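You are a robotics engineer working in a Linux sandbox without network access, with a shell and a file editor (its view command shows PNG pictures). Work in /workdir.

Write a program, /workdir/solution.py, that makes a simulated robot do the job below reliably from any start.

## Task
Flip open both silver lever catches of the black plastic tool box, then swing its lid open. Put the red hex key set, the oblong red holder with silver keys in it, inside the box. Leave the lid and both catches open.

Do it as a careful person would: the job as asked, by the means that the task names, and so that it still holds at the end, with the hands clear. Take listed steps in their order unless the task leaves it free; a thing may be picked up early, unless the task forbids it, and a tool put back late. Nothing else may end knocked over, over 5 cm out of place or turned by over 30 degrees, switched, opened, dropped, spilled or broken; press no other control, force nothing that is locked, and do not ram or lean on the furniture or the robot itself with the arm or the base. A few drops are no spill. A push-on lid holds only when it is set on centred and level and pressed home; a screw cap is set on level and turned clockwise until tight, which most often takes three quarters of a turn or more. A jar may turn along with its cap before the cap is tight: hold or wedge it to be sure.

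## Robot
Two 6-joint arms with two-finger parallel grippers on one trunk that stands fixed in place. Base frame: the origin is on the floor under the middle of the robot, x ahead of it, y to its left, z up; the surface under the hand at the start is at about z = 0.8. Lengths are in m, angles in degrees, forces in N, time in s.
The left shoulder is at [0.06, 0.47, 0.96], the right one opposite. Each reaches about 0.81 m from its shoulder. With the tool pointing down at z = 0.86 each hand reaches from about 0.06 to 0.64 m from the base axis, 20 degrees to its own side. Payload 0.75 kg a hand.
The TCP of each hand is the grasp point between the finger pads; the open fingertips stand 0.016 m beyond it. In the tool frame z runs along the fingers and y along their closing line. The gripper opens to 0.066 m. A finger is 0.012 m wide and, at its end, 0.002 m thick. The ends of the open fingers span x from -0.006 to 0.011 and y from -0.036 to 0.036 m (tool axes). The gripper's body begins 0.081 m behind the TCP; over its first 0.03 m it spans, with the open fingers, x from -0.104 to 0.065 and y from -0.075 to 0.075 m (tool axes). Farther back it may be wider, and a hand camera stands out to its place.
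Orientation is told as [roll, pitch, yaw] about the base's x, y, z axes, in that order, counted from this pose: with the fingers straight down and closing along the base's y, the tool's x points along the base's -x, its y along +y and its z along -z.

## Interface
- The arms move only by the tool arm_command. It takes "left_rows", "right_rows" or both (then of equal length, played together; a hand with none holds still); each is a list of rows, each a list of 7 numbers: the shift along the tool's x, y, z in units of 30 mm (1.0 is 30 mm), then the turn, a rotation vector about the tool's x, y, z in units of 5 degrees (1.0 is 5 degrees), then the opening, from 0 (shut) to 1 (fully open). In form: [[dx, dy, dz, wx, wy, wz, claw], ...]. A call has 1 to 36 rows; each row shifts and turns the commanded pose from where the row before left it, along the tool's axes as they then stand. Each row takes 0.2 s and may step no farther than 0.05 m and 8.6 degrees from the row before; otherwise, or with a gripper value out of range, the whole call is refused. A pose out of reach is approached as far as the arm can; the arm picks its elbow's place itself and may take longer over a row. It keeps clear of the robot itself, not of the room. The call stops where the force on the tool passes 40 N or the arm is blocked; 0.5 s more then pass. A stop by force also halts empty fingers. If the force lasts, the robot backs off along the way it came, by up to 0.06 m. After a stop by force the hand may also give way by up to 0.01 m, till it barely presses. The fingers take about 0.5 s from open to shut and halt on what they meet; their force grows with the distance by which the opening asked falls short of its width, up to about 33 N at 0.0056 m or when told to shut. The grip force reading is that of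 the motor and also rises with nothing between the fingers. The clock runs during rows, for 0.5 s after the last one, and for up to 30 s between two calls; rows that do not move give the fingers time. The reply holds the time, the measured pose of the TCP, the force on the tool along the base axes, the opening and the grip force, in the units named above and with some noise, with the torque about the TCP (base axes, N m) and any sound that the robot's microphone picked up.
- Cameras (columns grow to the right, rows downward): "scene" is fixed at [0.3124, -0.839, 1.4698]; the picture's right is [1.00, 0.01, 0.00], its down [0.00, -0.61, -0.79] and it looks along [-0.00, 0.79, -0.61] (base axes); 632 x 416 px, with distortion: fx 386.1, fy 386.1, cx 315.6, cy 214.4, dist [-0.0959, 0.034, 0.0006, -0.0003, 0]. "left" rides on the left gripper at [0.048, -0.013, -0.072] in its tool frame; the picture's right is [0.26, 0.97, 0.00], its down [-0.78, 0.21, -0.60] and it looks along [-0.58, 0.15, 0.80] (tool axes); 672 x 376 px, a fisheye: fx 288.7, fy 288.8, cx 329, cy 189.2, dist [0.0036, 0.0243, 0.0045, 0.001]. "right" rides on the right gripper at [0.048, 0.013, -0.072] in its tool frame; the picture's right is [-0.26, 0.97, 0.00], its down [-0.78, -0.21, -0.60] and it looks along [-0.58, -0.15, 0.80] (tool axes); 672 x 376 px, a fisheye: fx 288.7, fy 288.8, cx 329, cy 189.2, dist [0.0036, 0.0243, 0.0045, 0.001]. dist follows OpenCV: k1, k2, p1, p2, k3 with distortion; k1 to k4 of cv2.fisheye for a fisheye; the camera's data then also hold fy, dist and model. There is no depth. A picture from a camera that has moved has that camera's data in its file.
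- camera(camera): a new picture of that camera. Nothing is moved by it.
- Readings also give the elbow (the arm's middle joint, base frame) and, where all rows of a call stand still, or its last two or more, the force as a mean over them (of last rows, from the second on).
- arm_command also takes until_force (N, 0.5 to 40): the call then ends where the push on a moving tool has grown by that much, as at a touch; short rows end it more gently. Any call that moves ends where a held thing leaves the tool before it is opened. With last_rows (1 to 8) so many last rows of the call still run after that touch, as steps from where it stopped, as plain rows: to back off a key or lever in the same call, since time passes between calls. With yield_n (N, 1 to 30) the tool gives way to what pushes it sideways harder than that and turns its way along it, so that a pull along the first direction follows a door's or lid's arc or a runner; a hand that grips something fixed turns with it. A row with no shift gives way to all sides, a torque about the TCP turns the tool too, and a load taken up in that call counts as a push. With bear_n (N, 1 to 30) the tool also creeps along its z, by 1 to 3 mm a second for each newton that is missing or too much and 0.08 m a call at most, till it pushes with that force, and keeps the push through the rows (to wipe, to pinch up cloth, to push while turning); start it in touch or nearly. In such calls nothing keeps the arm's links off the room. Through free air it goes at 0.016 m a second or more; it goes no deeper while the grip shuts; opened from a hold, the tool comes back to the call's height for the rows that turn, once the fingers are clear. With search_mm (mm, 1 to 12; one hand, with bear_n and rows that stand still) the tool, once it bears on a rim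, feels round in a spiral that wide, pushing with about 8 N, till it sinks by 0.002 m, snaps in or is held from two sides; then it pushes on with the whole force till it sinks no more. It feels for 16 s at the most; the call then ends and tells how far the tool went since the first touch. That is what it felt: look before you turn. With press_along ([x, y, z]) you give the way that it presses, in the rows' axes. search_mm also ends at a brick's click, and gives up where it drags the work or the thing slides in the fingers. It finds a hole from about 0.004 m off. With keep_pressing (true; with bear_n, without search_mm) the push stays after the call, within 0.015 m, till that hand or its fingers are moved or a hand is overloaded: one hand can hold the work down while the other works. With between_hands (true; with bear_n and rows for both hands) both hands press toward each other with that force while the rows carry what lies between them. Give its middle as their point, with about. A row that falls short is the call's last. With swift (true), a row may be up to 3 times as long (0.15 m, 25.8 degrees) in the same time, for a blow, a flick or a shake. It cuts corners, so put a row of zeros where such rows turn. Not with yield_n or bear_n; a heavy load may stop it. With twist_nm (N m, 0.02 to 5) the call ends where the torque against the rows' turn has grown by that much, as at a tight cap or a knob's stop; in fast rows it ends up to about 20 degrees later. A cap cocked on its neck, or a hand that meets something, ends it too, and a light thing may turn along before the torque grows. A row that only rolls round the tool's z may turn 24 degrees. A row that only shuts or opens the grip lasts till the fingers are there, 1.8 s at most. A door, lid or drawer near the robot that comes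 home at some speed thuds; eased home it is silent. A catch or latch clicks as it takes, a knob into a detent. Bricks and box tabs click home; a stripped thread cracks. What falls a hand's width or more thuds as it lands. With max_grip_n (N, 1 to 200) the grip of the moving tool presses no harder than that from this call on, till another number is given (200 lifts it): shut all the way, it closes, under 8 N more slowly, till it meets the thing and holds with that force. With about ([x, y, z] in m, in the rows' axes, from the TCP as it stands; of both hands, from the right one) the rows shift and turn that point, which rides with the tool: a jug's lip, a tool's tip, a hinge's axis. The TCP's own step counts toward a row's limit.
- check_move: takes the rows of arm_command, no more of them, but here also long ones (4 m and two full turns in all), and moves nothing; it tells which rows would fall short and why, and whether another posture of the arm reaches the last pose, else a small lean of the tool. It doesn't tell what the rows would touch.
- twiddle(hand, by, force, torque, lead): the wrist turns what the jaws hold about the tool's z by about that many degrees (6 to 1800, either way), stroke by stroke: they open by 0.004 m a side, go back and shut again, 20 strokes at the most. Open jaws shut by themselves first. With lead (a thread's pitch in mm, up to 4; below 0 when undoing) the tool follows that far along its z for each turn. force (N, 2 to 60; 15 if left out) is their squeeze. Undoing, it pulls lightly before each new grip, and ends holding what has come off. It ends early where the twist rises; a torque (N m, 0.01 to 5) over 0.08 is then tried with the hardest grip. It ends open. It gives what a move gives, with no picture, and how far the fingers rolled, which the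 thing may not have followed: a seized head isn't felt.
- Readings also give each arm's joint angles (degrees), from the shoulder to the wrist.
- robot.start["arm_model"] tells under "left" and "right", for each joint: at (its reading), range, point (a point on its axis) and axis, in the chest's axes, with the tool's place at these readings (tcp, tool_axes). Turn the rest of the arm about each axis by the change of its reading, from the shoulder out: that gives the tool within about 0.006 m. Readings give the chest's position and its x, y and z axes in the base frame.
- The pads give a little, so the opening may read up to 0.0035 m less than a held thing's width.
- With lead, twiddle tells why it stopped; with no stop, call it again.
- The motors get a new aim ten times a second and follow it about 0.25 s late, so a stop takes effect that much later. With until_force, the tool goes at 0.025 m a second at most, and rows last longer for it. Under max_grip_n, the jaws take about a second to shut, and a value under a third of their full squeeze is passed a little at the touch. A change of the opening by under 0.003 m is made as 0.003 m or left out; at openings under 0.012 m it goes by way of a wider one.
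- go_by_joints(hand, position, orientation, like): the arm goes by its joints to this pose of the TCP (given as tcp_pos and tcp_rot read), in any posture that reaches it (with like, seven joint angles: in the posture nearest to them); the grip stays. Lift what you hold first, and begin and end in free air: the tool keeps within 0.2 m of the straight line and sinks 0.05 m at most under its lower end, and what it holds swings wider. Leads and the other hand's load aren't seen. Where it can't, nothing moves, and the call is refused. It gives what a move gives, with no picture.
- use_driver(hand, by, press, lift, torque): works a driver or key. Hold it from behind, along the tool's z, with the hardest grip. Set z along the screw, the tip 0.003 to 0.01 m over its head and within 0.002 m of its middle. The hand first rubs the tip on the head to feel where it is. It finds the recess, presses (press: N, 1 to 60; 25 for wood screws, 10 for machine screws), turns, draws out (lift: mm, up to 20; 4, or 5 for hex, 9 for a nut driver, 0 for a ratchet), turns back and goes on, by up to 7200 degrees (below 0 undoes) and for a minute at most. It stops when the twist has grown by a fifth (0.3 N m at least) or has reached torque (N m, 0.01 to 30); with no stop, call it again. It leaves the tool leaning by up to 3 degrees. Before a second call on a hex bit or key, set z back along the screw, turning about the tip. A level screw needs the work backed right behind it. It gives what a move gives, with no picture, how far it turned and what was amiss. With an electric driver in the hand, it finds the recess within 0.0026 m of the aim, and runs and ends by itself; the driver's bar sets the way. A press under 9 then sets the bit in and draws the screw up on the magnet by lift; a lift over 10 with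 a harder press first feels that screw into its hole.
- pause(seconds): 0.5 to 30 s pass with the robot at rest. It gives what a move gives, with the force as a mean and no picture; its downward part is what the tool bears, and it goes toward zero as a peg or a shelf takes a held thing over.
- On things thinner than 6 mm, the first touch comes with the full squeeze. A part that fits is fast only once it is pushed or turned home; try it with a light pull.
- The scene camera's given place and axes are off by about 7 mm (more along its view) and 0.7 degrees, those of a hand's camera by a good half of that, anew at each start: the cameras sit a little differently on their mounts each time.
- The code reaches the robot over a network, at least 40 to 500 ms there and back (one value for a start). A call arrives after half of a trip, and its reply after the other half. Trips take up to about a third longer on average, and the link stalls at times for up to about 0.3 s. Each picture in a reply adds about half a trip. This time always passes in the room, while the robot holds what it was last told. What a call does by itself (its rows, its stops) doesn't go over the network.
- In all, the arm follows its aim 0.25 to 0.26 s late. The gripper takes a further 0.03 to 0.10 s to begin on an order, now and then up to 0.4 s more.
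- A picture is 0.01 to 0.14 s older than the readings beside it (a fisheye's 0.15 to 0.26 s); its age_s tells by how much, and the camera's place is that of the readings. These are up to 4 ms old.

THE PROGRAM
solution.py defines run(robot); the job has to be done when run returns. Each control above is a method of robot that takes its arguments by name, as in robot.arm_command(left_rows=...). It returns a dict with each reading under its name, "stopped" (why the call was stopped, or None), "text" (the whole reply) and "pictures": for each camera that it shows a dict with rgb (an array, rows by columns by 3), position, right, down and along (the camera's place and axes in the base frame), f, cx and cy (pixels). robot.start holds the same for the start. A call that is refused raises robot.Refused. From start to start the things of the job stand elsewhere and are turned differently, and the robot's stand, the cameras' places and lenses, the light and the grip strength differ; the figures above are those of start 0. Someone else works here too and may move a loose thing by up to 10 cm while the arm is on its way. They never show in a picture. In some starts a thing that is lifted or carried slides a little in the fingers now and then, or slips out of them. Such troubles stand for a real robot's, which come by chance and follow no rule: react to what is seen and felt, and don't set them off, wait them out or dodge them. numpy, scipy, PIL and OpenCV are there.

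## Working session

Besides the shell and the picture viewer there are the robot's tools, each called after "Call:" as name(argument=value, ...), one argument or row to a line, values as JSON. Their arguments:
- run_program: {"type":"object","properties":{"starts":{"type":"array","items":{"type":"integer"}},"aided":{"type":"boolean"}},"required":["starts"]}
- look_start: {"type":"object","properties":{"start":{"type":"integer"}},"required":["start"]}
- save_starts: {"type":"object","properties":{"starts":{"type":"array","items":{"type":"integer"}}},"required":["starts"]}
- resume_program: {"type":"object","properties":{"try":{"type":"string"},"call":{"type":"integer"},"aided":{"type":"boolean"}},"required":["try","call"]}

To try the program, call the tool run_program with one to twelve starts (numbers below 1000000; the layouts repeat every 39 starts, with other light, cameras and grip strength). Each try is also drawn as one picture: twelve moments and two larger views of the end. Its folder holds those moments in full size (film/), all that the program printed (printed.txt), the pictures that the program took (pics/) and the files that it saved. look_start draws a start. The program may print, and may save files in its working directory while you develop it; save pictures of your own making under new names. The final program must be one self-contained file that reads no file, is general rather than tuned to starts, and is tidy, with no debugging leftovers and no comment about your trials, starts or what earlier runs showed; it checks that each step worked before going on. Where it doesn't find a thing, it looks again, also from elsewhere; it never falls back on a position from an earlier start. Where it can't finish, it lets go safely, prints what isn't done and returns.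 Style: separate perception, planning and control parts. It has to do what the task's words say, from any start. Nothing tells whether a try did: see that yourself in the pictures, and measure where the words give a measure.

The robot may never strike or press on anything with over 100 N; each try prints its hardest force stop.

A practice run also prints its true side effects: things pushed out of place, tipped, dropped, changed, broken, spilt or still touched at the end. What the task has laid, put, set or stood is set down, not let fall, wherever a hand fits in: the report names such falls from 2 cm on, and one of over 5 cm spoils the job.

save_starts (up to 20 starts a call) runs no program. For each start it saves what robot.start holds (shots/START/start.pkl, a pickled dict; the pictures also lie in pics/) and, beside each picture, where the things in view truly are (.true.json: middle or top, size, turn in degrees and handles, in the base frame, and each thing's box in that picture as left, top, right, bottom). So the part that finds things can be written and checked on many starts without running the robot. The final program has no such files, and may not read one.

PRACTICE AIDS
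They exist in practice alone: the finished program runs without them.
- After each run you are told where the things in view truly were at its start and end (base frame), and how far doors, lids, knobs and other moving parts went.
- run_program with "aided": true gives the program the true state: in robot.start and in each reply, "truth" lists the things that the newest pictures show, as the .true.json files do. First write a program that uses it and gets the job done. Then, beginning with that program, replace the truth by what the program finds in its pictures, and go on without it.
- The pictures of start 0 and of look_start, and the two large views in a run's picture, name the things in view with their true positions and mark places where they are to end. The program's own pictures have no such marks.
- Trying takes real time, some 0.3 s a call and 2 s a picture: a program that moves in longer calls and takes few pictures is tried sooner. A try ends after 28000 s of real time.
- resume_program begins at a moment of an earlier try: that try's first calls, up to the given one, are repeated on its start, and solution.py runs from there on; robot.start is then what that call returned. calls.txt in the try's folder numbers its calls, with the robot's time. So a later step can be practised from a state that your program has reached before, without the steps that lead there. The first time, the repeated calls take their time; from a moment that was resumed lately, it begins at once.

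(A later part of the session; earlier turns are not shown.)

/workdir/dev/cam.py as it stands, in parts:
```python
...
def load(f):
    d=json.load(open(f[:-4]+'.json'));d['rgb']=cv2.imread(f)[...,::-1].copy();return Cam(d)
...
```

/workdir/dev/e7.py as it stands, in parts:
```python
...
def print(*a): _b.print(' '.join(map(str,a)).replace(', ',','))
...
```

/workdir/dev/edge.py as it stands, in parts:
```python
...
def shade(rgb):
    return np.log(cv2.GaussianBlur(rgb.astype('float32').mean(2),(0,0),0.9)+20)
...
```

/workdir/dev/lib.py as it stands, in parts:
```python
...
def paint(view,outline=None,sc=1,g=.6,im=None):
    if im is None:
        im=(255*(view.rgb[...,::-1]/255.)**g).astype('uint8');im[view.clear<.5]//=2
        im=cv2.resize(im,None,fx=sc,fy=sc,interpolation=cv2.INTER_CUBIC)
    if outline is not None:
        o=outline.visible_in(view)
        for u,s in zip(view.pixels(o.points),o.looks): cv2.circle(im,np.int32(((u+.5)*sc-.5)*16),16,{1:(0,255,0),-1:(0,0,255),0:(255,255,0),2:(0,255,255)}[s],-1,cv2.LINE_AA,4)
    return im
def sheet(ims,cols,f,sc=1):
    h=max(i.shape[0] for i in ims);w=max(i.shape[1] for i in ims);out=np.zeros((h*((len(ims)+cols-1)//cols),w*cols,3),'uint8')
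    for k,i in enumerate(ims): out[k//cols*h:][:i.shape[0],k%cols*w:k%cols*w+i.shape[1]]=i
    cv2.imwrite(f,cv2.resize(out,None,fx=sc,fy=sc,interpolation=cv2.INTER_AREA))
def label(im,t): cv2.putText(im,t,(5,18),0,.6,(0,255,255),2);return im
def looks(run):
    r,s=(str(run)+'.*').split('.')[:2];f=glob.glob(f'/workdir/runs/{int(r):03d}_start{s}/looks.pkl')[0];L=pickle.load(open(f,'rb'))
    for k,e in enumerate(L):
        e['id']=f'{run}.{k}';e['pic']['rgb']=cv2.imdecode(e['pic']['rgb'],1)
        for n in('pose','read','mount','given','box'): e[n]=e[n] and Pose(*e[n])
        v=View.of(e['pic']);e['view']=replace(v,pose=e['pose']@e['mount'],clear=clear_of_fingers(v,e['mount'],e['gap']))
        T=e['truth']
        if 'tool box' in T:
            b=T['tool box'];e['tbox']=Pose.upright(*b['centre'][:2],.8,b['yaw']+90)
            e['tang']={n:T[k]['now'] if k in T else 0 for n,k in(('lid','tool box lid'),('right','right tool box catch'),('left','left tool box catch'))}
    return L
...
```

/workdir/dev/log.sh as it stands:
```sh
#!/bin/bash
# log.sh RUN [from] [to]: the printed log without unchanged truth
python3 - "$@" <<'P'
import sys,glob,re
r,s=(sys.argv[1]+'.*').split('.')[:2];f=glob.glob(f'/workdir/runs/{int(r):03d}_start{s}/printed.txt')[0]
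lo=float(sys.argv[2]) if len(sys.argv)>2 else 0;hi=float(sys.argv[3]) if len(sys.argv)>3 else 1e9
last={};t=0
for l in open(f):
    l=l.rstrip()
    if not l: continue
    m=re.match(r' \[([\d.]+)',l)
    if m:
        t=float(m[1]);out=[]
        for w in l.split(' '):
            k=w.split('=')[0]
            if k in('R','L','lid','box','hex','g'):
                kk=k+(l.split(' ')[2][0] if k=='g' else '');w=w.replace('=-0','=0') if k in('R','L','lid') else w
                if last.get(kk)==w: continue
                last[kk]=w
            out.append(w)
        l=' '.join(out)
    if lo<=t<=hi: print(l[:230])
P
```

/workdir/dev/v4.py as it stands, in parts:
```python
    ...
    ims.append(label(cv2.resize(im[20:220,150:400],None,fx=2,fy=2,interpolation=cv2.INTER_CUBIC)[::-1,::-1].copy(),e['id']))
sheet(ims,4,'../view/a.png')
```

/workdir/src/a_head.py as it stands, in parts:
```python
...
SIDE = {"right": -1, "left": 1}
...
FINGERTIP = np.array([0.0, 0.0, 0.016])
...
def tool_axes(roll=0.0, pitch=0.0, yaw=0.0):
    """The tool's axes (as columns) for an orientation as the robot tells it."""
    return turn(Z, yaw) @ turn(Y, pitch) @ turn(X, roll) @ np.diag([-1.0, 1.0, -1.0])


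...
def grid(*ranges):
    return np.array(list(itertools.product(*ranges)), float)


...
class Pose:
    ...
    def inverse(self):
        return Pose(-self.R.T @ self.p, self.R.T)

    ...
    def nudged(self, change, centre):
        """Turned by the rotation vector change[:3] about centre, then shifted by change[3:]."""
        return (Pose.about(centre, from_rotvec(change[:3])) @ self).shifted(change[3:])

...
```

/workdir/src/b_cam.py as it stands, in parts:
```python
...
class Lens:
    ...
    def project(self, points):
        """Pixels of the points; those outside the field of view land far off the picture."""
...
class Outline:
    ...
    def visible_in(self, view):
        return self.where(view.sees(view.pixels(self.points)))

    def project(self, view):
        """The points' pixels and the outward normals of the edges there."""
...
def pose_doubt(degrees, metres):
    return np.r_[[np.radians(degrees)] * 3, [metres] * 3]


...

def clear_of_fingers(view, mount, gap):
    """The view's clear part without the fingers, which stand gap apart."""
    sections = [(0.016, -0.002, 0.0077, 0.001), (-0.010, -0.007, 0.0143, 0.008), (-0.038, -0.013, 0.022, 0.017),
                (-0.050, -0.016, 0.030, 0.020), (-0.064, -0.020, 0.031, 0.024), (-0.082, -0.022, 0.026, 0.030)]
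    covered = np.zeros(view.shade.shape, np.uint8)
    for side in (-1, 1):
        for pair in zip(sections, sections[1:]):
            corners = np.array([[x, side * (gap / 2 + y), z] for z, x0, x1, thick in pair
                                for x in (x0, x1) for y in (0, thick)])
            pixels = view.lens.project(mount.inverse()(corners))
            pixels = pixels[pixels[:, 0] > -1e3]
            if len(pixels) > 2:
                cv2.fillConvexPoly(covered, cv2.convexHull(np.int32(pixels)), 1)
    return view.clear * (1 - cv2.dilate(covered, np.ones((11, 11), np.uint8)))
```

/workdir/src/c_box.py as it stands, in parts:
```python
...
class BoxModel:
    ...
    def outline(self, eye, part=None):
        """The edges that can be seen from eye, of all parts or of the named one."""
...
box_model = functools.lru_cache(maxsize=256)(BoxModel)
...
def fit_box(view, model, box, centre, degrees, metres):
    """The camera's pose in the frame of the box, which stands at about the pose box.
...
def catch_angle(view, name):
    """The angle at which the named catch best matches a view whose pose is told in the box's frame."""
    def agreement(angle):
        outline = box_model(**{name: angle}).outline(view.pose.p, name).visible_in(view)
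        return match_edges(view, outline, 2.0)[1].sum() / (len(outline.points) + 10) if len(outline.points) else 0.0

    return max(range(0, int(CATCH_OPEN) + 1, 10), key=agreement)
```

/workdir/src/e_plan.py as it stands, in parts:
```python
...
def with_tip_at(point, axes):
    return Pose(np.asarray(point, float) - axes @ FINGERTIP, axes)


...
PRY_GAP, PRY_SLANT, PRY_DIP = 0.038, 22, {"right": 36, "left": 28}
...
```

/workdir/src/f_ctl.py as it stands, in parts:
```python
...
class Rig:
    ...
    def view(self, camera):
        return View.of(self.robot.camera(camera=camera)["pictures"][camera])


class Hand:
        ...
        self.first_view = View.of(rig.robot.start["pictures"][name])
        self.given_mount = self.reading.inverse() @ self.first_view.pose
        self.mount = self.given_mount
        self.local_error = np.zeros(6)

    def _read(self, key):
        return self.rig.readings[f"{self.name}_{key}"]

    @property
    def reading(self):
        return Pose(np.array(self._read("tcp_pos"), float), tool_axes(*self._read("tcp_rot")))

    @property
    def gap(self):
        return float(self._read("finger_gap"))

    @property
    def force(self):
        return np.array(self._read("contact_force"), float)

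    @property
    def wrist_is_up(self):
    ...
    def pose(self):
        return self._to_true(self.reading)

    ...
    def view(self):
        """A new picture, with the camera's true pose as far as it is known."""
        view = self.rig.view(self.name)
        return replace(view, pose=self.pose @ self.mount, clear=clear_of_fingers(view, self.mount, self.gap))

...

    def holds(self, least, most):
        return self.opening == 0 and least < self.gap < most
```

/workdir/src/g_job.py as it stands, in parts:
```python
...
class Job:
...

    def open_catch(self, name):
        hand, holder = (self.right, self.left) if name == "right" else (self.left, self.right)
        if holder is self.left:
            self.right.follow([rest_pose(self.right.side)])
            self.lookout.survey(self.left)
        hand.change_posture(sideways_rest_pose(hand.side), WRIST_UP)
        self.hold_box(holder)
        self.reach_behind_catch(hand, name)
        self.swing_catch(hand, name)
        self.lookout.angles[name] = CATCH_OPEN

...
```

Call:
run_program(
  starts=[1,2,4],
  aided=true,
)

```text
start 1: the program ran to its end; ended at 314 s after 194 calls; force stops 0; side effects: none; picture: runs/021_start1/film.png
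truly, at the start (base frame, m): left tool box catch middle [0.378, 0.045, 0.865], turned to 0.0 degrees (shut 0.0, open 80.0); right tool box catch middle [0.378, -0.145, 0.865], turned to 0.0 degrees (shut 0.0, open 80.0); tool box lid middle [0.448, -0.05, 0.9], turned to -0.0 degrees (shut 0.0, open 105.0); hex key set middle [0.446, -0.425, 0.814], turned 24.0 degrees; tool box middle [0.45, -0.05, 0.837], turned -90.0 degrees; spoke middle [0.576, 0.035, 0.802], turned 177.0 degrees; spoke middle [0.589, 0.018, 0.802], turned 4.0 degrees
truly, at the end (base frame, m): left tool box catch middle [0.365, 0.051, 0.84], turned to 80.0 degrees (shut 0.0, open 80.0); right tool box catch middle [0.356, -0.139, 0.84], turned to 80.0 degrees (shut 0.0, open 80.0); tool box lid middle [0.562, -0.054, 0.926], turned to 105.0 degrees (shut 0.0, open 105.0); hex key set middle [0.45, -0.431, 0.814], turned 22.0 degrees; tool box top [0.452, -0.048, 0.804], turned -93.0 degrees; tool box middle [0.452, -0.048, 0.837], turned -93.0 degrees; shop rag middle [0.625, 0.452, 0.801], its own corners [[0.521, 0.494, 0.801], [0.522, 0.494, 0.803], [0.721, 0.503, 0.802], [0.72, 0.506, 0.801]], 52% lying open
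truly, parts that move: left tool box catch turns from 0 (shut) to 80 (open) degrees: 0 at the start, 0 to 80 on the way, 80 at the end; right tool box catch turns from 0 (shut) to 80 (open) degrees: 0 at the start, 0 to 80 on the way, 80 at the end; tool box lid turns from 0 (shut) to 105 (open) degrees: -0 at the start, -0 to 105 on the way, 105 at the end

start 2: the program ran to its end; ended at 289 s after 176 calls; force stops 1, the hardest at 40 N; side effects: none; picture: runs/021_start2/film.png
truly, at the start (base frame, m): left tool box catch middle [0.328, 0.045, 0.865], turned to 0.0 degrees (shut 0.0, open 80.0); right tool box catch middle [0.328, -0.145, 0.865], turned to 0.0 degrees (shut 0.0, open 80.0); tool box lid middle [0.398, -0.05, 0.9], turned to -0.0 degrees (shut 0.0, open 105.0); hex key set middle [0.387, -0.392, 0.814], turned -79.0 degrees; tool box middle [0.4, -0.05, 0.837], turned -90.0 degrees; spoke middle [0.498, 0.044, 0.802], turned 176.0 degrees; spoke middle [0.512, 0.034, 0.802], turned 4.0 degrees; spoke nipple middle [0.535, -0.359, 0.803], turned -64.0 degrees; spoke middle [0.526, 0.035, 0.802], turned 177.0 degrees; spoke nipple middle [0.518, -0.414, 0.803], turned 151.0 degrees; spoke middle [0.539, 0.018, 0.802], turned 4.0 degrees; spoke middle [0.554, 0.047, 0.802], turned 5.0 degrees; spoke middle [0.567, 0.029, 0.802], turned 4.0 degrees; spoke middle [0.581, 0.036, 0.802], turned 177.0 degrees; spoke nipple middle [0.584, -0.397, 0.803], turned -28.0 degrees; spoke middle [0.595, 0.028, 0.802], turned 177.0 degrees
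truly, at the end (base frame, m): left tool box catch middle [0.331, 0.059, 0.84], turned to 80.0 degrees (shut 0.0, open 80.0); right tool box catch middle [0.32, -0.13, 0.84], turned to 80.0 degrees (shut 0.0, open 80.0); tool box lid middle [0.527, -0.047, 0.926], turned to 105.0 degrees (shut 0.0, open 105.0); hex key set middle [0.414, -0.111, 0.818], turned -93.0 degrees; tool box top [0.417, -0.041, 0.804], turned -93.0 degrees; spoke nipple middle [0.518, -0.414, 0.803], turned 151.0 degrees; spoke nipple middle [0.535, -0.359, 0.803], turned -64.0 degrees; tool box middle [0.417, -0.041, 0.837], turned -93.0 degrees; spoke nipple middle [0.584, -0.397, 0.803], turned -28.0 degrees; shop rag middle [0.575, 0.452, 0.801], its own corners [[0.471, 0.494, 0.801], [0.472, 0.494, 0.803], [0.671, 0.503, 0.802], [0.67, 0.506, 0.801]], 52% lying open; spoke key middle [0.583, -0.532, 0.804], turned 30.0 degrees; kitchen scale tare button middle [0.395, -0.724, 0.879], slid to -0.0 (shut 0.0, open 0.002)
truly, parts that move: left tool box catch turns from 0 (shut) to 80 (open) degrees: 0 at the start, 0 to 80 on the way, 80 at the end; right tool box catch turns from 0 (shut) to 80 (open) degrees: 0 at the start, 0 to 80 on the way, 80 at the end; tool box lid turns from 0 (shut) to 105 (open) degrees: -0 at the start, -0 to 105 on the way, 105 at the end; kitchen scale tare button slides from 0 (shut) to 2 (open) mm: -0 at the start, -0 to -0 on the way, -0 at the end

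start 4: the program ran to its end; ended at 270 s after 147 calls; force stops 0; side effects: none; picture: runs/021_start4/film.png
truly, at the start (base frame, m): left tool box catch middle [0.328, 0.045, 0.865], turned to 0.0 degrees (shut 0.0, open 80.0); right tool box catch middle [0.328, -0.145, 0.865], turned to 0.0 degrees (shut 0.0, open 80.0); tool box lid middle [0.398, -0.05, 0.9], turned to -0.0 degrees (shut 0.0, open 105.0); hex key set middle [0.379, -0.465, 0.814], turned 4.0 degrees; shop rag middle [0.575, 0.452, 0.801], its own corners [[0.471, 0.494, 0.801], [0.472, 0.494, 0.803], [0.671, 0.503, 0.802], [0.67, 0.505, 0.801]], 52% lying open; spoke nipple middle [0.56, -0.211, 0.803], turned -116.0 degrees; spoke nipple middle [0.617, -0.22, 0.803], turned 144.0 degrees; spoke key middle [0.583, -0.532, 0.804], turned 30.0 degrees; tool box middle [0.4, -0.05, 0.837], turned -90.0 degrees; bottle cap middle [0.76, 0.38, 0.888], turned -90.0 degrees; kitchen scale tare button middle [0.395, -0.724, 0.879], slid to -0.0 (shut 0.0, open 0.002); rim tape middle [0.73, 0.51, 0.816], turned -90.0 degrees
truly, at the end (base frame, m): left tool box catch middle [0.315, 0.056, 0.84], turned to 80.0 degrees (shut 0.0, open 80.0); right tool box catch middle [0.304, -0.134, 0.845], turned to 68.0 degrees (shut 0.0, open 80.0); tool box lid middle [0.511, -0.05, 0.926], turned to 105.0 degrees (shut 0.0, open 105.0); hex key set middle [0.396, -0.119, 0.818], turned 86.0 degrees; tool box top [0.401, -0.044, 0.804], turned -93.0 degrees; tool box middle [0.4, -0.044, 0.837], turned -93.0 degrees; shop rag middle [0.575, 0.452, 0.801], its own corners [[0.471, 0.494, 0.801], [0.472, 0.494, 0.803], [0.671, 0.503, 0.802], [0.67, 0.505, 0.801]], 52%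 lying open; spoke key middle [0.583, -0.532, 0.804], turned 30.0 degrees; kitchen scale tare button middle [0.395, -0.724, 0.879], slid to -0.0 (shut 0.0, open 0.002)
truly, parts that move: left tool box catch turns from 0 (shut) to 80 (open) degrees: 0 at the start, 0 to 80 on the way, 80 at the end; right tool box catch turns from 0 (shut) to 80 (open) degrees: 0 at the start, 0 to 68 on the way, 68 at the end; tool box lid turns from 0 (shut) to 105 (open) degrees: -0 at the start, -0 to 105 on the way, 105 at the end; kitchen scale tare button slides from 0 (shut) to 2 (open) mm: -0 at the start, -0 to -0 on the way, -0 at the end
```

```bash
cd /workdir; for s in 1 2 4; do echo == $s; dev/log.sh 21.$s | grep -E "^(step|setback|left:)" | tr '\n' ';' | cut -c1-900; echo; done; dev/log.sh 21.1 | awk '/step: put/{n++} n==1' | head -50 | cut -c1-170
```

```text
== 1
step: open the right catch;step: open the left catch;step: open the lid;step: put the hex key set in the box;setback: the box is not seen where it was;step: put the hex key set in the box;setback: the box is not seen where it was;step: put the hex key set in the box;setback: the box is not seen where it was;left: ['put the hex key set in the box'];

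== 2
step: open the right catch;step: open the right catch;setback: stopped in row 3 (right hand): the force on the tool passed its limit at 40 N (the readings are from after the stop); the commanded pose is now the measured one;step: open the left catch;step: open the lid;step: put the hex key set in the box;left: [];

== 4
step: open the right catch;step: open the left catch;step: open the lid;step: put the hex key set in the box;left: [];

step: put the hex key set in the box
 [182.9 r15] p=[-97,-328,232] lag=[-5,-1,12] F=[16,5,1]
keys 21 ([464,-424,800],23,1.2,1.0)
Grasp(half_turns=0,tilt=0,lean=0,offset=0)
 [185.8 r10] p=[10,-381,143] lag=[1,0,-1] F=[1,1,7]
keys 22 ([459,-425,800],25,1.8,0.75)
Grasp(half_turns=0,tilt=0,lean=0,offset=0)
 [187.7 r6] p=[4,-382,63] lag=[1,2,0] F=[2,0,7]
keys 23 ([457,-425,800],24,2.1,0.75)
 [189.1 r3] p=[2,-381,41] lag=[1,3,0] F=[3,-1,6]
 [190.5 r4] p=[3,-381,9] lag=[0,3,0] F=[3,-1,7]
 [191.9 r3] p=[3,-381,8] lag=[0,3,1] F=[2,0,8] g=35.5 hex=[447,-427,814],24
 [193.9 r7] p=[-2,-382,128] lag=[3,2,20] F=[1,0,-10] hex=[443,-427,934],25
 [197.7 r16] p=[-2,-270,131] lag=[0,1,18] F=[10,5,-3] hex=[449,-317,937],88
 [200.9 r11] p=[2,-384,136] lag=[1,1,17] F=[19,3,-1] hex=[447,-430,942],25
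 [202.5 r5] p=[5,-382,55] lag=[-1,2,1] F=[1,-1,4] hex=[449,-428,860],23
 [204.9 r9] p=[4,-381,8] lag=[-1,1,-4] F=[2,1,22] hex=[447,-426,814],23
setback: the box is not seen where it was
 [205.7 r1] p=[3,-381,8] lag=[0,0,0] F=[-7,0,10]
 [207.1 r3] p=[2,-381,5] lag=[1,0,3] F=[-4,0,4] g=49.4
 [210.1 r12] p=[-1,-381,165] lag=[2,1,19] F=[0,1,-8]
 [212.1 r7] p=[-157,-287,247] lag=[-5,1,7] F=[11,7,3] g=66.0
 [214.5 r9] p=[-160,-105,179] lag=[3,4,5] F=[-7,-12,-2]
look 25 _survey r 0.55 174 box [466,-46] -2.2 moved [4,0,-2] [-1.5,2.0,-0.1] local [0,0,0] [-1,0,0]
survey {'lid': 105.0,'right': 80,'left': 80} true  R=80 L=80 lid=105 box=[452,-48,837],-93 hex=[447,-426,814],23
 [221.8 r16] p=[-21,-176,187] lag=[4,1,7] F=[-16,-12,-7]
look 26 keys_in_box r 0.49 137 box [469,-45] -2.1 moved [-3,0,1] [1.4,-2.0,0.2] local [-2,0,1] [1,-1,0]
keys 27 None
```

```bash
cd /workdir/dev; cat > v1.py <<'E'
from lib import *
import sys
ims=[]
for a in sys.argv[1:]:
  run,ks=a.split(':');L=looks(run)
  for k in map(int,ks.split(',')):
    e=L[k];m=box_model(**{n:round(a) for n,a in e['tang'].items()})
    f=fit_box(e['view'],m,e['box'],e['pose'].p,2,.008);v=replace(e['view'],pose=f.pose)
    ims.append(label(paint(v,m.outline(f.pose.p),sc=1)[::-1,::-1].copy(),f"{e['id']} {e['step'][:12]} {f.quality:.2f} {f.support:.0f}"))
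sheet(ims,2 if len(ims)<5 else 3,'../view/a.png')
E
rm -f ../view/a.png; python3 v1.py 21.1:21,22,23,24,26 21.4:-6; cd ..; dev/log.sh 21.4 | awk '/step: put/{n++} n==1' | head -40 | cut -c1-170
```

```text
step: put the hex key set in the box
 [213.1 r15] p=[-41,-325,235] lag=[-4,-2,10] F=[14,5,2]
keys 21 ([390,-471,800],3,0.7,0.96)
Grasp(half_turns=0,tilt=0,lean=0,offset=0)
 [216.5 r10] p=[-4,-426,139] lag=[2,-1,0] F=[2,1,7]
keys 22 ([386,-471,800],4,1.8,0.75)
Grasp(half_turns=0,tilt=0,lean=0,offset=0)
 [219.2 r6] p=[-4,-426,62] lag=[1,-1,1] F=[3,1,6]
keys 23 ([385,-471,800],5,1.9,0.79)
 [221.1 r3] p=[-7,-426,42] lag=[0,0,0] F=[2,1,7]
 [222.8 r4] p=[-7,-427,9] lag=[0,0,-1] F=[3,-1,6]
 [224.5 r3] p=[-8,-427,8] lag=[0,0,0] F=[7,-1,11] g=35.5 hex=[379,-467,814],4
 [226.8 r7] p=[-12,-427,132] lag=[2,0,17] F=[1,0,-10] hex=[376,-466,938],5
 [231.6 r20] p=[1,-270,138] lag=[0,0,11] F=[10,5,0] hex=[397,-314,943],86
look 24 lay_keys_in_box r 0.39 46 box [415,-47] -3.3 moved [3,4,2] [-0.4,0.1,0.3] local [1,2,3] [0,-1,0]
 [235.6 r12] p=[0,-78,132] lag=[1,4,7] F=[-14,-16,-6] hex=[403,-127,936],86
look 25 lay_keys_in_box r 0.57 83 box [411,-45] -3.0 moved [5,-5,-6] [1.0,1.9,-0.1] local [3,-2,-2] [1,1,0]
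 [237.9 r4] p=[1,-72,106] lag=[0,1,4] F=[3,2,4] hex=[399,-117,916],86
 [240.2 r7] p=[0,-74,32] lag=[1,1,4] F=[3,3,3] hex=[397,-118,842],86
 [242.1 r5] p=[-1,-74,9] lag=[2,0,0] F=[2,4,8] hex=[397,-118,818],86
 [244.1 r3] p=[-1,-74,8] lag=[2,0,1] F=[5,6,1] g=47.4
 [245.2 r1] p=[-1,-75,5] lag=[0,1,3] F=[-1,-2,4]
 [247.5 r7] p=[-6,-79,121] lag=[3,3,25] F=[-1,-1,-9] box=[400,-44,837],-93 hex=[396,-119,818],86
 [249.0 r3] p=[-6,-79,118] lag=[0,0,3] F=[0,0,4]
 [250.8 r5] p=[-6,-78,174] lag=[1,1,10] F=[-13,-12,-8]
 [254.3 r13] p=[-97,-285,247] lag=[-2,-4,7] F=[10,6,4] g=65.5
 [257.2 r10] p=[-156,-106,181] lag=[3,6,3] F=[-4,-13,-3]
look 26 _survey r 0.62 194 box [413,-44] -2.3 moved [-5,2,-2] [-1.7,-1.6,-0.6] local [0,0,-3] [-1,0,0]
survey {'lid': 105.0,'right': 70,'left': 80} true  R=68 L=80 lid=105 box=[400,-44,837],-93 hex=[396,-119,818],86
 [265.4 r16] p=[-24,-174,190] lag=[3,0,5] F=[-10,-8,-3]
look 27 keys_in_box r 0.56 171 box [414,-45] -2.5 moved [0,1,6] [0.9,-0.7,0.4] local [0,0,2] [0,-1,0]
keys 28 ([409,-117,804],86,1.1,1.0)
 [270.1 r13] p=[-101,-288,246] lag=[-2,-2,8] F=[10,7,6]
left: []
```

View /workdir/view/a.png

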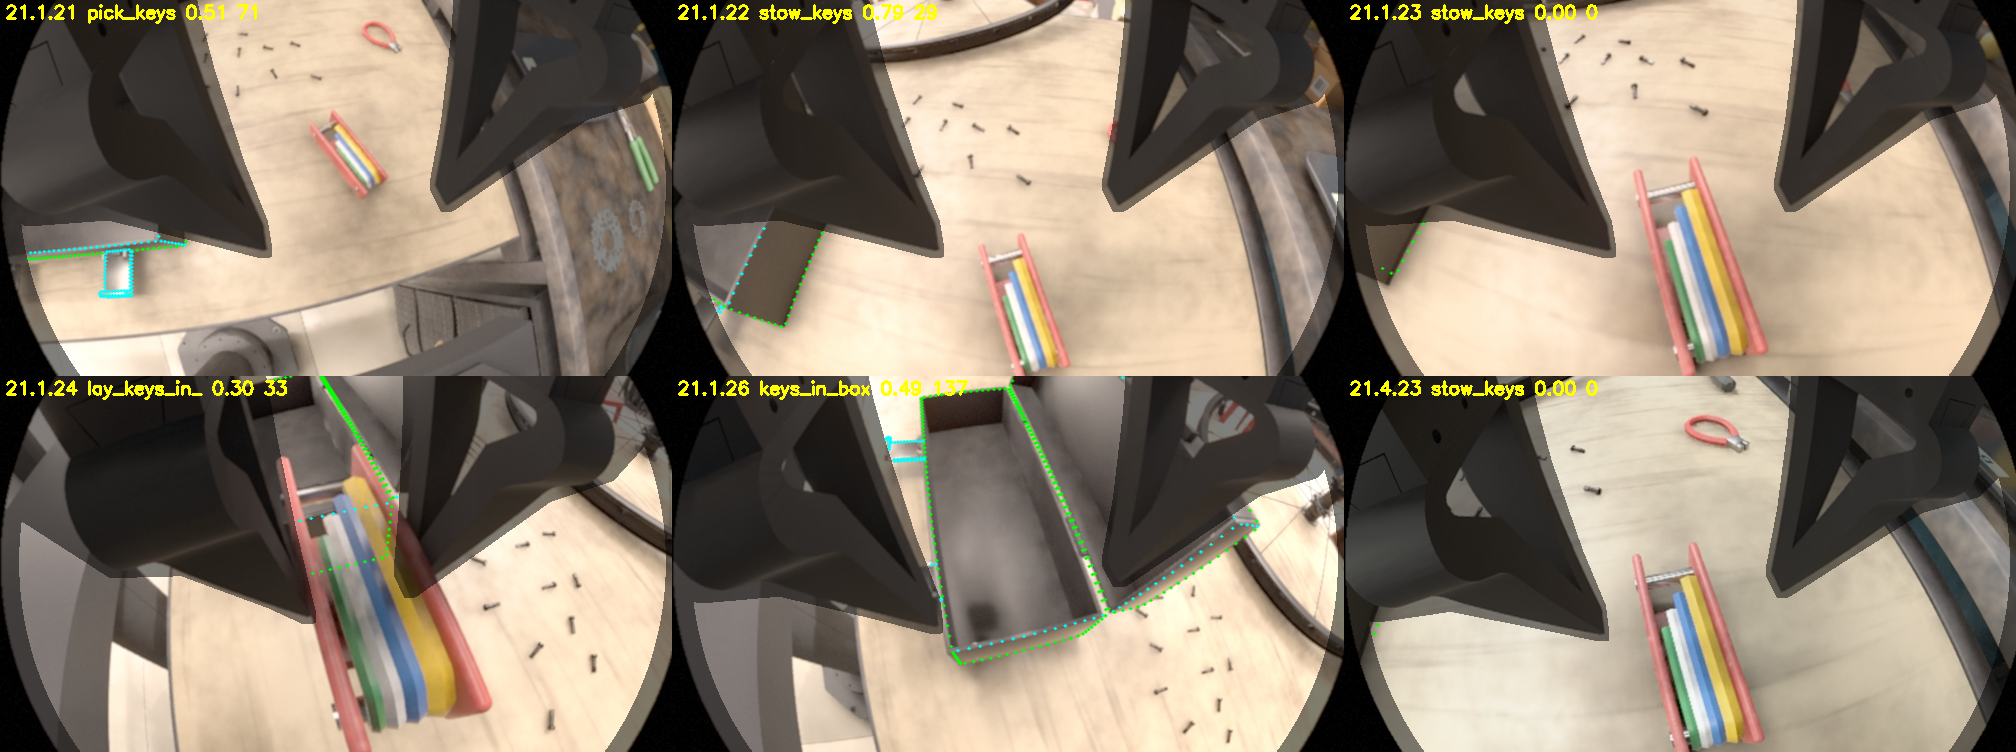

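```bash
cd /workdir; python3 - <<'E'
s=open('src/b_cam.py').read()
a=s.index('def clear_of_fingers')
s=s[:a]+'''def clear_of_fingers(view, mount, gap, loaded):
    """The view's clear part without the fingers, which stand gap apart, and without their load."""
    sections = [(0.016, -0.002, 0.0077, 0.001), (-0.010, -0.007, 0.0143, 0.008), (-0.038, -0.013, 0.022, 0.017),
                (-0.050, -0.016, 0.030, 0.020), (-0.064, -0.020, 0.031, 0.024), (-0.082, -0.022, 0.026, 0.030)]
    solids = [[[x, side * (gap / 2 + y), z] for z, x0, x1, thick in pair for x in (x0, x1) for y in (0, thick)]
              for side in (-1, 1) for pair in zip(sections, sections[1:])]
    if loaded:
        solids.append(grid(np.linspace(-0.065, 0.065, 7), (-0.019, 0.019), (-0.005, 0.027)))
    covered = np.zeros(view.shade.shape, np.uint8)
    for corners in solids:
        pixels = view.lens.project(mount.inverse()(corners))
        pixels = pixels[pixels[:, 0] > -1e3]
        if len(pixels) > 2:
            cv2.fillConvexPoly(covered, cv2.convexHull(np.int32(pixels)), 1)
    return view.clear * (1 - cv2.dilate(covered, np.ones((11, 11), np.uint8)))
'''
open('src/b_cam.py','w').write(s)
s=open('src/f_ctl.py').read()
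s=s.replace('''        return replace(view, pose=self.pose @ self.mount, clear=clear_of_fingers(view, self.mount, self.gap))''','''        clear = clear_of_fingers(view, self.mount, self.gap, self.is_loaded)
        return replace(view, pose=self.pose @ self.mount, clear=clear)''')
s=s.replace('''
    def holds(self, least, most):
        return self.opening == 0 and least < self.gap < most
''','')
s=s.replace('''    @property
    def wrist_is_up''','''    @property
    def is_loaded(self):
        return self.opening == 0 and self.gap > 0.010

    @property
    def wrist_is_up''')
open('src/f_ctl.py','w').write(s)
s=open('dev/lib.py').read()
s=s.replace("clear_of_fingers(v,e['mount'],e['gap'])","clear_of_fingers(v,e['mount'],e['gap'],e['step'].startswith('lay_'))")
open('dev/lib.py','w').write(s)
E
cd dev; cat > i1.py <<'E'
from lib import *
e=looks('21.1')[24];m=box_model(105,80,80)
def info(P):
    v=replace(e['view'],pose=P@e['mount']);o=m.outline(v.pose.p).visible_in(v);px,n=o.project(v)
    J=np.stack([((replace(v,pose=v.pose.nudged(1e-5*a,P.p)).pixels(o.points)-px)*n).sum(1)/1e-5 for a in np.eye(6)],1)
    C=np.linalg.inv(J.T@J/5**2+np.diag(pose_doubt(2,.008)**-2));return len(px),(np.sqrt(np.diag(C))[3:]*1e3).round(1)
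for x,y,z in((0,-.28,.11),(.04,-.28,.11),(-.03,-.28,.11),(0,-.27,.15),(0,-.17,.12),(0,-.075,.11),(0,-.075,.13),(-.02,-.075,.13),(0,-.04,.11)):
    print((x,y,z),*[(yaw,*info(with_tip_at([x,y,z],tool_axes(yaw=yaw)))) for yaw in(0,30,60,90)])
E
python3 i1.py | sed 's/array//g'; cd ..; dev/log.sh 21.2 30 112 | cut -c1-150 | grep -v " l[0-9]*\]"
```

```text
(0, -0.28, 0.11) (0, 59, ([5. , 3.8, 4.1])) (30, 79, ([3. , 3.1, 3.9])) (60, 41, ([3.6, 2.9, 5.7])) (90, 63, ([4.2, 6.6, 5.8]))
(0.04, -0.28, 0.11) (0, 54, ([3.9, 4.4, 4.5])) (30, 44, ([4.3, 3.2, 2.8])) (60, 82, ([3. , 2.7, 4.6])) (90, 55, ([3.1, 6. , 6.2]))
(-0.03, -0.28, 0.11) (0, 79, ([2.1, 1.6, 2.8])) (30, 157, ([1.5, 2. , 3.3])) (60, 24, ([4.8, 4.5, 5.3])) (90, 45, ([5.7, 6.6, 5.7]))
(0, -0.27, 0.15) (0, 83, ([4.9, 4. , 5.6])) (30, 157, ([2.4, 1.6, 4.1])) (60, 87, ([3.4, 2.9, 5.2])) (90, 57, ([5.7, 7.9, 6.9]))
(0, -0.17, 0.12) (0, 41, ([5.7, 2.3, 6.5])) (30, 89, ([2. , 0.7, 4.6])) (60, 87, ([1.8, 1.9, 4.2])) (90, 139, ([1.5, 0.6, 1.4]))
(0, -0.075, 0.11) (0, 44, ([2.8, 4.8, 3.8])) (30, 104, ([1.3, 1.5, 0.9])) (60, 87, ([1.3, 1.1, 0.9])) (90, 140, ([1.6, 0.7, 0.7]))
(0, -0.075, 0.13) (0, 58, ([2.7, 4.1, 2.4])) (30, 124, ([1.5, 1.7, 1. ])) (60, 99, ([1.7, 1.3, 1.1])) (90, 87, ([1.8, 1.7, 3.3]))
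(-0.02, -0.075, 0.13) (0, 60, ([1.7, 4.6, 2.8])) (30, 156, ([1.3, 1.9, 1.1])) (60, 96, ([1.5, 1.2, 1. ])) (90, 146, ([1.7, 0.8, 0.8]))
(0, -0.04, 0.11) (0, 50, ([2. , 5.5, 1.6])) (30, 122, ([1. , 1.6, 0.6])) (60, 104, ([1.5, 2. , 0.7])) (90, 91, ([2.1, 1. , 0.9]))
 [34.7 r7] p=[-128,-188,124] lag=[1,1,5] F=[13,3,-2] g=38.1
look 4 reach_behind_catch r 0.51 166 box [403,-40] 1.2 moved [-16,-6,1] [1.4,-1.7,-0.9] local [-2,-2,-1] [1,0,0]
 [37.0 r6] p=[-89,-153,90] lag=[3,3,4] F=[-7,-7,5]
look 5 reach_behind_catch r 0.55 121 box [403,-38] 0.7 moved [3,-3,0] [-0.1,0.5,1.3] local [0,-3,-1] [1,0,1]
 [39.3 r6] p=[-71,-126,70] lag=[3,4,4] F=[-6,-8,6]
look 6 reach_behind_catch r 0.5 95 box [403,-37] 0.6 moved [-1,0,-1] [0.1,-0.3,0.2] local [0,-1,-2] [1,0,0]
 [40.9 r2] p=[-69,-121,72] lag=[4,3,3] F=[-8,-5,5]
 [42.0 r2] p=[-68,-122,71] lag=[4,2,3] F=[-9,-5,6] g=37.8
 [43.2 r3] p=[-67,-114,61] lag=[4,4,4] F=[-7,-9,7] box=[402,-52,837],-90
 [44.7 r4] p=[-65,-105,54] lag=[2,7,5] F=[-12,-19,11] box=[403,-51,837],-90
 [47.6 r10] p=[-67,-104,50] lag=[-4,9,8] F=[2,-9,5] g=37.4 R=24 box=[406,-48,837],-89
 [49.3 r5] p=[-74,-104,49] lag=[-10,11,13] F=[15,-5,-13] g=38.5 R=29 box=[405,-48,837],-90
 [50.9 r5] p=[-85,-101,48] lag=[-9,11,15] F=[16,-2,-16] R=39 box=[402,-49,837],-92
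 [52.4 r4] p=[-96,-98,52] lag=[-4,8,10] F=[6,-7,-10] g=38.8 R=43 box=[399,-51,837],-94
 [53.8 r4] p=[-94,-96,51] lag=[-3,4,2] F=[0,-6,-1] R=54
 [54.7 r1] p=[-93,-96,50] lag=[-4,2,-3] F=[0,-7,12] g=38.5
 [55.5 r1] p=[-91,-94,48] lag=[-4,0,-7] F=[-1,-8,15] g=38.8 R=58
 [56.6 r1] p=[-91,-94,48] lag=[0,0,0] F=[0,-1,7] g=38.5
 [57.9 r3] p=[-95,-102,56] lag=[5,4,14] F=[0,0,-11] g=38.1
 [58.9 r2] p=[-95,-102,56] lag=[0,0,0] F=[-1,0,5]
 [61.8 r11] p=[-129,-131,177] lag=[3,2,13] F=[0,3,-9]
 [63.7 r6] p=[-47,-211,254] lag=[1,-1,1] F=[0,2,7]
 [67.5 r0] p=[-112,-275,253] lag=[0,3,4] F=[-7,-5,-8] [30,-15,0,105,0,91,30]
 [68.7 r2] p=[-107,-293,251] lag=[0,0,0] F=[-2,-2,0] g=66.1
 [77.7 r10] p=[-165,-115,175] lag=[1,4,5] F=[-4,-11,-3]
look 9 _survey r 0.59 151 box [398,-42] -2.6 moved [10,-5,3] [-0.9,0.6,3.1] local [0,0,3] [-1,0,0]
survey {'lid': 0,'right': 40,'left': 0} true  R=58 L=0 lid=-0 box=[399,-50,837],-94 hex=[387,-392,814],-79
step: open the right catch
 [81.7 r7] p=[-79,-279,248] lag=[-1,-1,11] F=[0,2,-8]
look 10 _survey l 0.6 169 box [402,-43] -3.2 moved [-7,-3,0] [-0.1,-0.5,0.7] local [-1,-1,1] [0,0,0]
survey {'lid': 0,'right': 60,'left': 0} true  R=58 L=0 lid=-0 box=[399,-50,837],-94 hex=[387,-392,814],-79
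 [90.2 r0] p=[-30,-209,260] lag=[-1,0,0] F=[-1,4,6] [12,-19,0,149,-75,-58,45]
 [98.6 r8] p=[-126,-186,128] lag=[-1,0,-1] F=[2,-1,4] g=38.1
look 11 reach_behind_catch r 0.5 157 box [403,-39] -2.5 moved [-5,-4,-3] [1.0,-1.1,-0.6] local [-1,-2,-3] [1,-1,0]
 [101.0 r6] p=[-89,-155,86] lag=[3,3,3] F=[-7,-7,3]
look 12 reach_behind_catch r 0.48 100 box [403,-38] -3.0 moved [3,-2,0] [-0.3,0.4,1.8] local [1,-2,-2] [1,0,1]
 [103.2 r6] p=[-75,-125,69] lag=[6,5,5] F=[-12,-14,10] g=38.5 R=65 box=[404,-52,837],-94
look 13 reach_behind_catch r 0.43 76 box [404,-37] -3.3 moved [-2,0,0] [-0.2,0.3,0.2] local [-1,-1,-2] [0,0,0]
 [104.7 r2] p=[-72,-121,69] lag=[10,3,6] F=[-15,-6,8] g=38.8 R=72 box=[408,-51,837],-93
 [105.8 r2] p=[-69,-120,71] lag=[11,1,6] F=[-14,-4,5] R=75 box=[409,-50,837],-92
 [107.0 r3] p=[-58,-115,65] lag=[2,5,3] F=[-7,-9,9] g=37.8 R=78
 [108.8 r6] p=[-56,-107,63] lag=[-8,10,-5] F=[-9,-28,21] g=37.1 R=80 box=[412,-47,837],-93
 [110.2 r10] p=[-54,-103,64] lag=[-13,1,-24] F=[0,2,-5] g=37.4 box=[416,-43,837],-94
setback: stopped in row 3 (right hand): the force on the tool passed its limit at 40 N (the readings are from after the stop); the commanded pose is n
 [111.0 r1] p=[-54,-103,64] lag=[0,0,0] F=[1,2,-5]
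```

```bash
cd /workdir/dev; cat > v5.py <<'E'
from lib import *
import sys
ims=[]
for run in sys.argv[1:]:
  for e in looks(run):
    if e['step']!='open_catch' or e['by']!='swing_catch': continue
    h=e['hand'];A={n:round(a/10)*10 for n,a in e['tang'].items()}
    F={a:fit_box(e['view'],box_model(**{**A,h:a}),e['box'],e['pose'].p,1,.005) for a in(40,50,60,70,80)}
    a=max(F,key=lambda a:F[a].merit);f=F[a];v=replace(e['view'],pose=f.pose)
    print(e['id'],h,e['tang'][h],{k:round(x.merit) for k,x in F.items()},round(f.quality,2),catch_angle(v,h),((f.pose@e['mount'].inverse())(FINGERTIP+SIDE[h]*PRY_GAP/2*Y)*1e3).round())
    ims.append(label(paint(v,box_model(**{**A,h:a}).outline(f.pose.p),sc=1)[::-1,::-1].copy(),f"{e['id']} {a}"))
sheet(ims[:6],3,'../view/a.png')
E
rm -f ../view/a.png; python3 v5.py 21.2 21.4 21.1; cd ..; for s in 1 4; do dev/log.sh 21.$s 40 125 | awk '/look .* reach_b/{n++; if(n%3==0)p=1} /g=38.*xx/{} p&&/ [rl][0-9]+\]/{c++; print; if(c>=13){p=0;c=0;print "--"}}' | cut -c1-110; done
```

```text
21.2.8 right 58.0 {40: 23, 50: 25, 60: 35, 70: 28, 80: 28} 0.38 60 [-85. -98.  46.]
21.2.20 left 80.0 {40: 41, 50: 35, 60: 40, 70: 41, 80: 53} 0.53 80 [-98.  89.  47.]
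21.4.8 right 65.5 {40: 23, 50: 21, 60: 23, 70: 24, 80: 25} 0.31 50 [ -85. -100.   46.]
21.4.14 left 80.0 {40: 44, 50: 41, 60: 40, 70: 44, 80: 53} 0.49 80 [-100.   94.   47.]
21.1.8 right 80.0 {40: 20, 50: 19, 60: 16, 70: 17, 80: 25} 0.33 80 [-86. -94.  44.]
21.1.14 left 80.0 {40: 47, 50: 45, 60: 42, 70: 43, 80: 57} 0.54 80 [-101.   97.   48.]
 [96.5 l2] p=[-70,121,67] lag=[5,-2,5] F=[-9,8,5]
 [97.5 l2] p=[-68,122,66] lag=[5,-2,6] F=[-12,9,7] g=37.6
 [98.7 l3] p=[-66,113,60] lag=[3,-4,6] F=[-8,11,5] box=[451,-50,837],-93
 [100.1 l4] p=[-67,101,55] lag=[2,-4,6] F=[-6,10,6] g=37.8
 [102.8 l10] p=[-71,102,52] lag=[-2,-4,8] F=[-1,3,5] g=37.4 L=25
 [104.2 l4] p=[-75,102,50] lag=[-6,-5,12] F=[12,-6,-4] g=38.3 L=33
 [105.6 l4] p=[-82,103,50] lag=[-9,-7,13] F=[16,-8,-8] g=38.8 L=41
 [107.0 l4] p=[-84,103,52] lag=[-15,-8,8] F=[18,-6,-8] g=39.5 L=44
 [108.4 l4] p=[-101,95,48] lag=[-5,-4,3] F=[0,4,0] g=38.8 L=80 box=[450,-49,837],-93
 [109.2 l1] p=[-101,95,49] lag=[-5,-3,-4] F=[-3,8,11] g=38.4
 [110.0 l1] p=[-101,93,48] lag=[-5,-1,-9] F=[-4,9,14] g=38.5
 [111.0 l1] p=[-101,93,48] lag=[0,0,0] F=[-1,-1,6] g=38.2
 [112.2 l3] p=[-95,104,48] lag=[6,-4,22] F=[-1,1,-9] g=37.8
--
 [107.0 l7] p=[-91,151,80] lag=[3,-3,6] F=[-8,7,6]
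 [109.5 l5] p=[-74,124,67] lag=[3,-4,5] F=[-8,10,5]
 [111.5 l2] p=[-68,123,67] lag=[4,-4,5] F=[-9,9,5]
 [113.0 l3] p=[-68,112,61] lag=[4,-5,4] F=[-7,11,5] g=37.4
 [114.6 l4] p=[-67,100,55] lag=[3,-4,4] F=[-9,12,6]
 [118.0 l10] p=[-71,102,52] lag=[-2,-4,6] F=[-2,5,2] L=25 box=[402,-47,837],-94
 [119.7 l4] p=[-74,102,51] lag=[-7,-4,9] F=[14,-8,-5] g=38.5 L=30
 [121.5 l5] p=[-82,103,50] lag=[-11,-6,11] F=[15,-9,-10] L=42
 [123.2 l4] p=[-86,104,52] lag=[-14,-7,6] F=[11,2,-7] g=39.6 L=43 box=[400,-46,837],-93
 [124.9 l4] p=[-100,96,48] lag=[-4,-3,1] F=[1,7,2] g=38.5 L=80 box=[399,-45,837],-93
```

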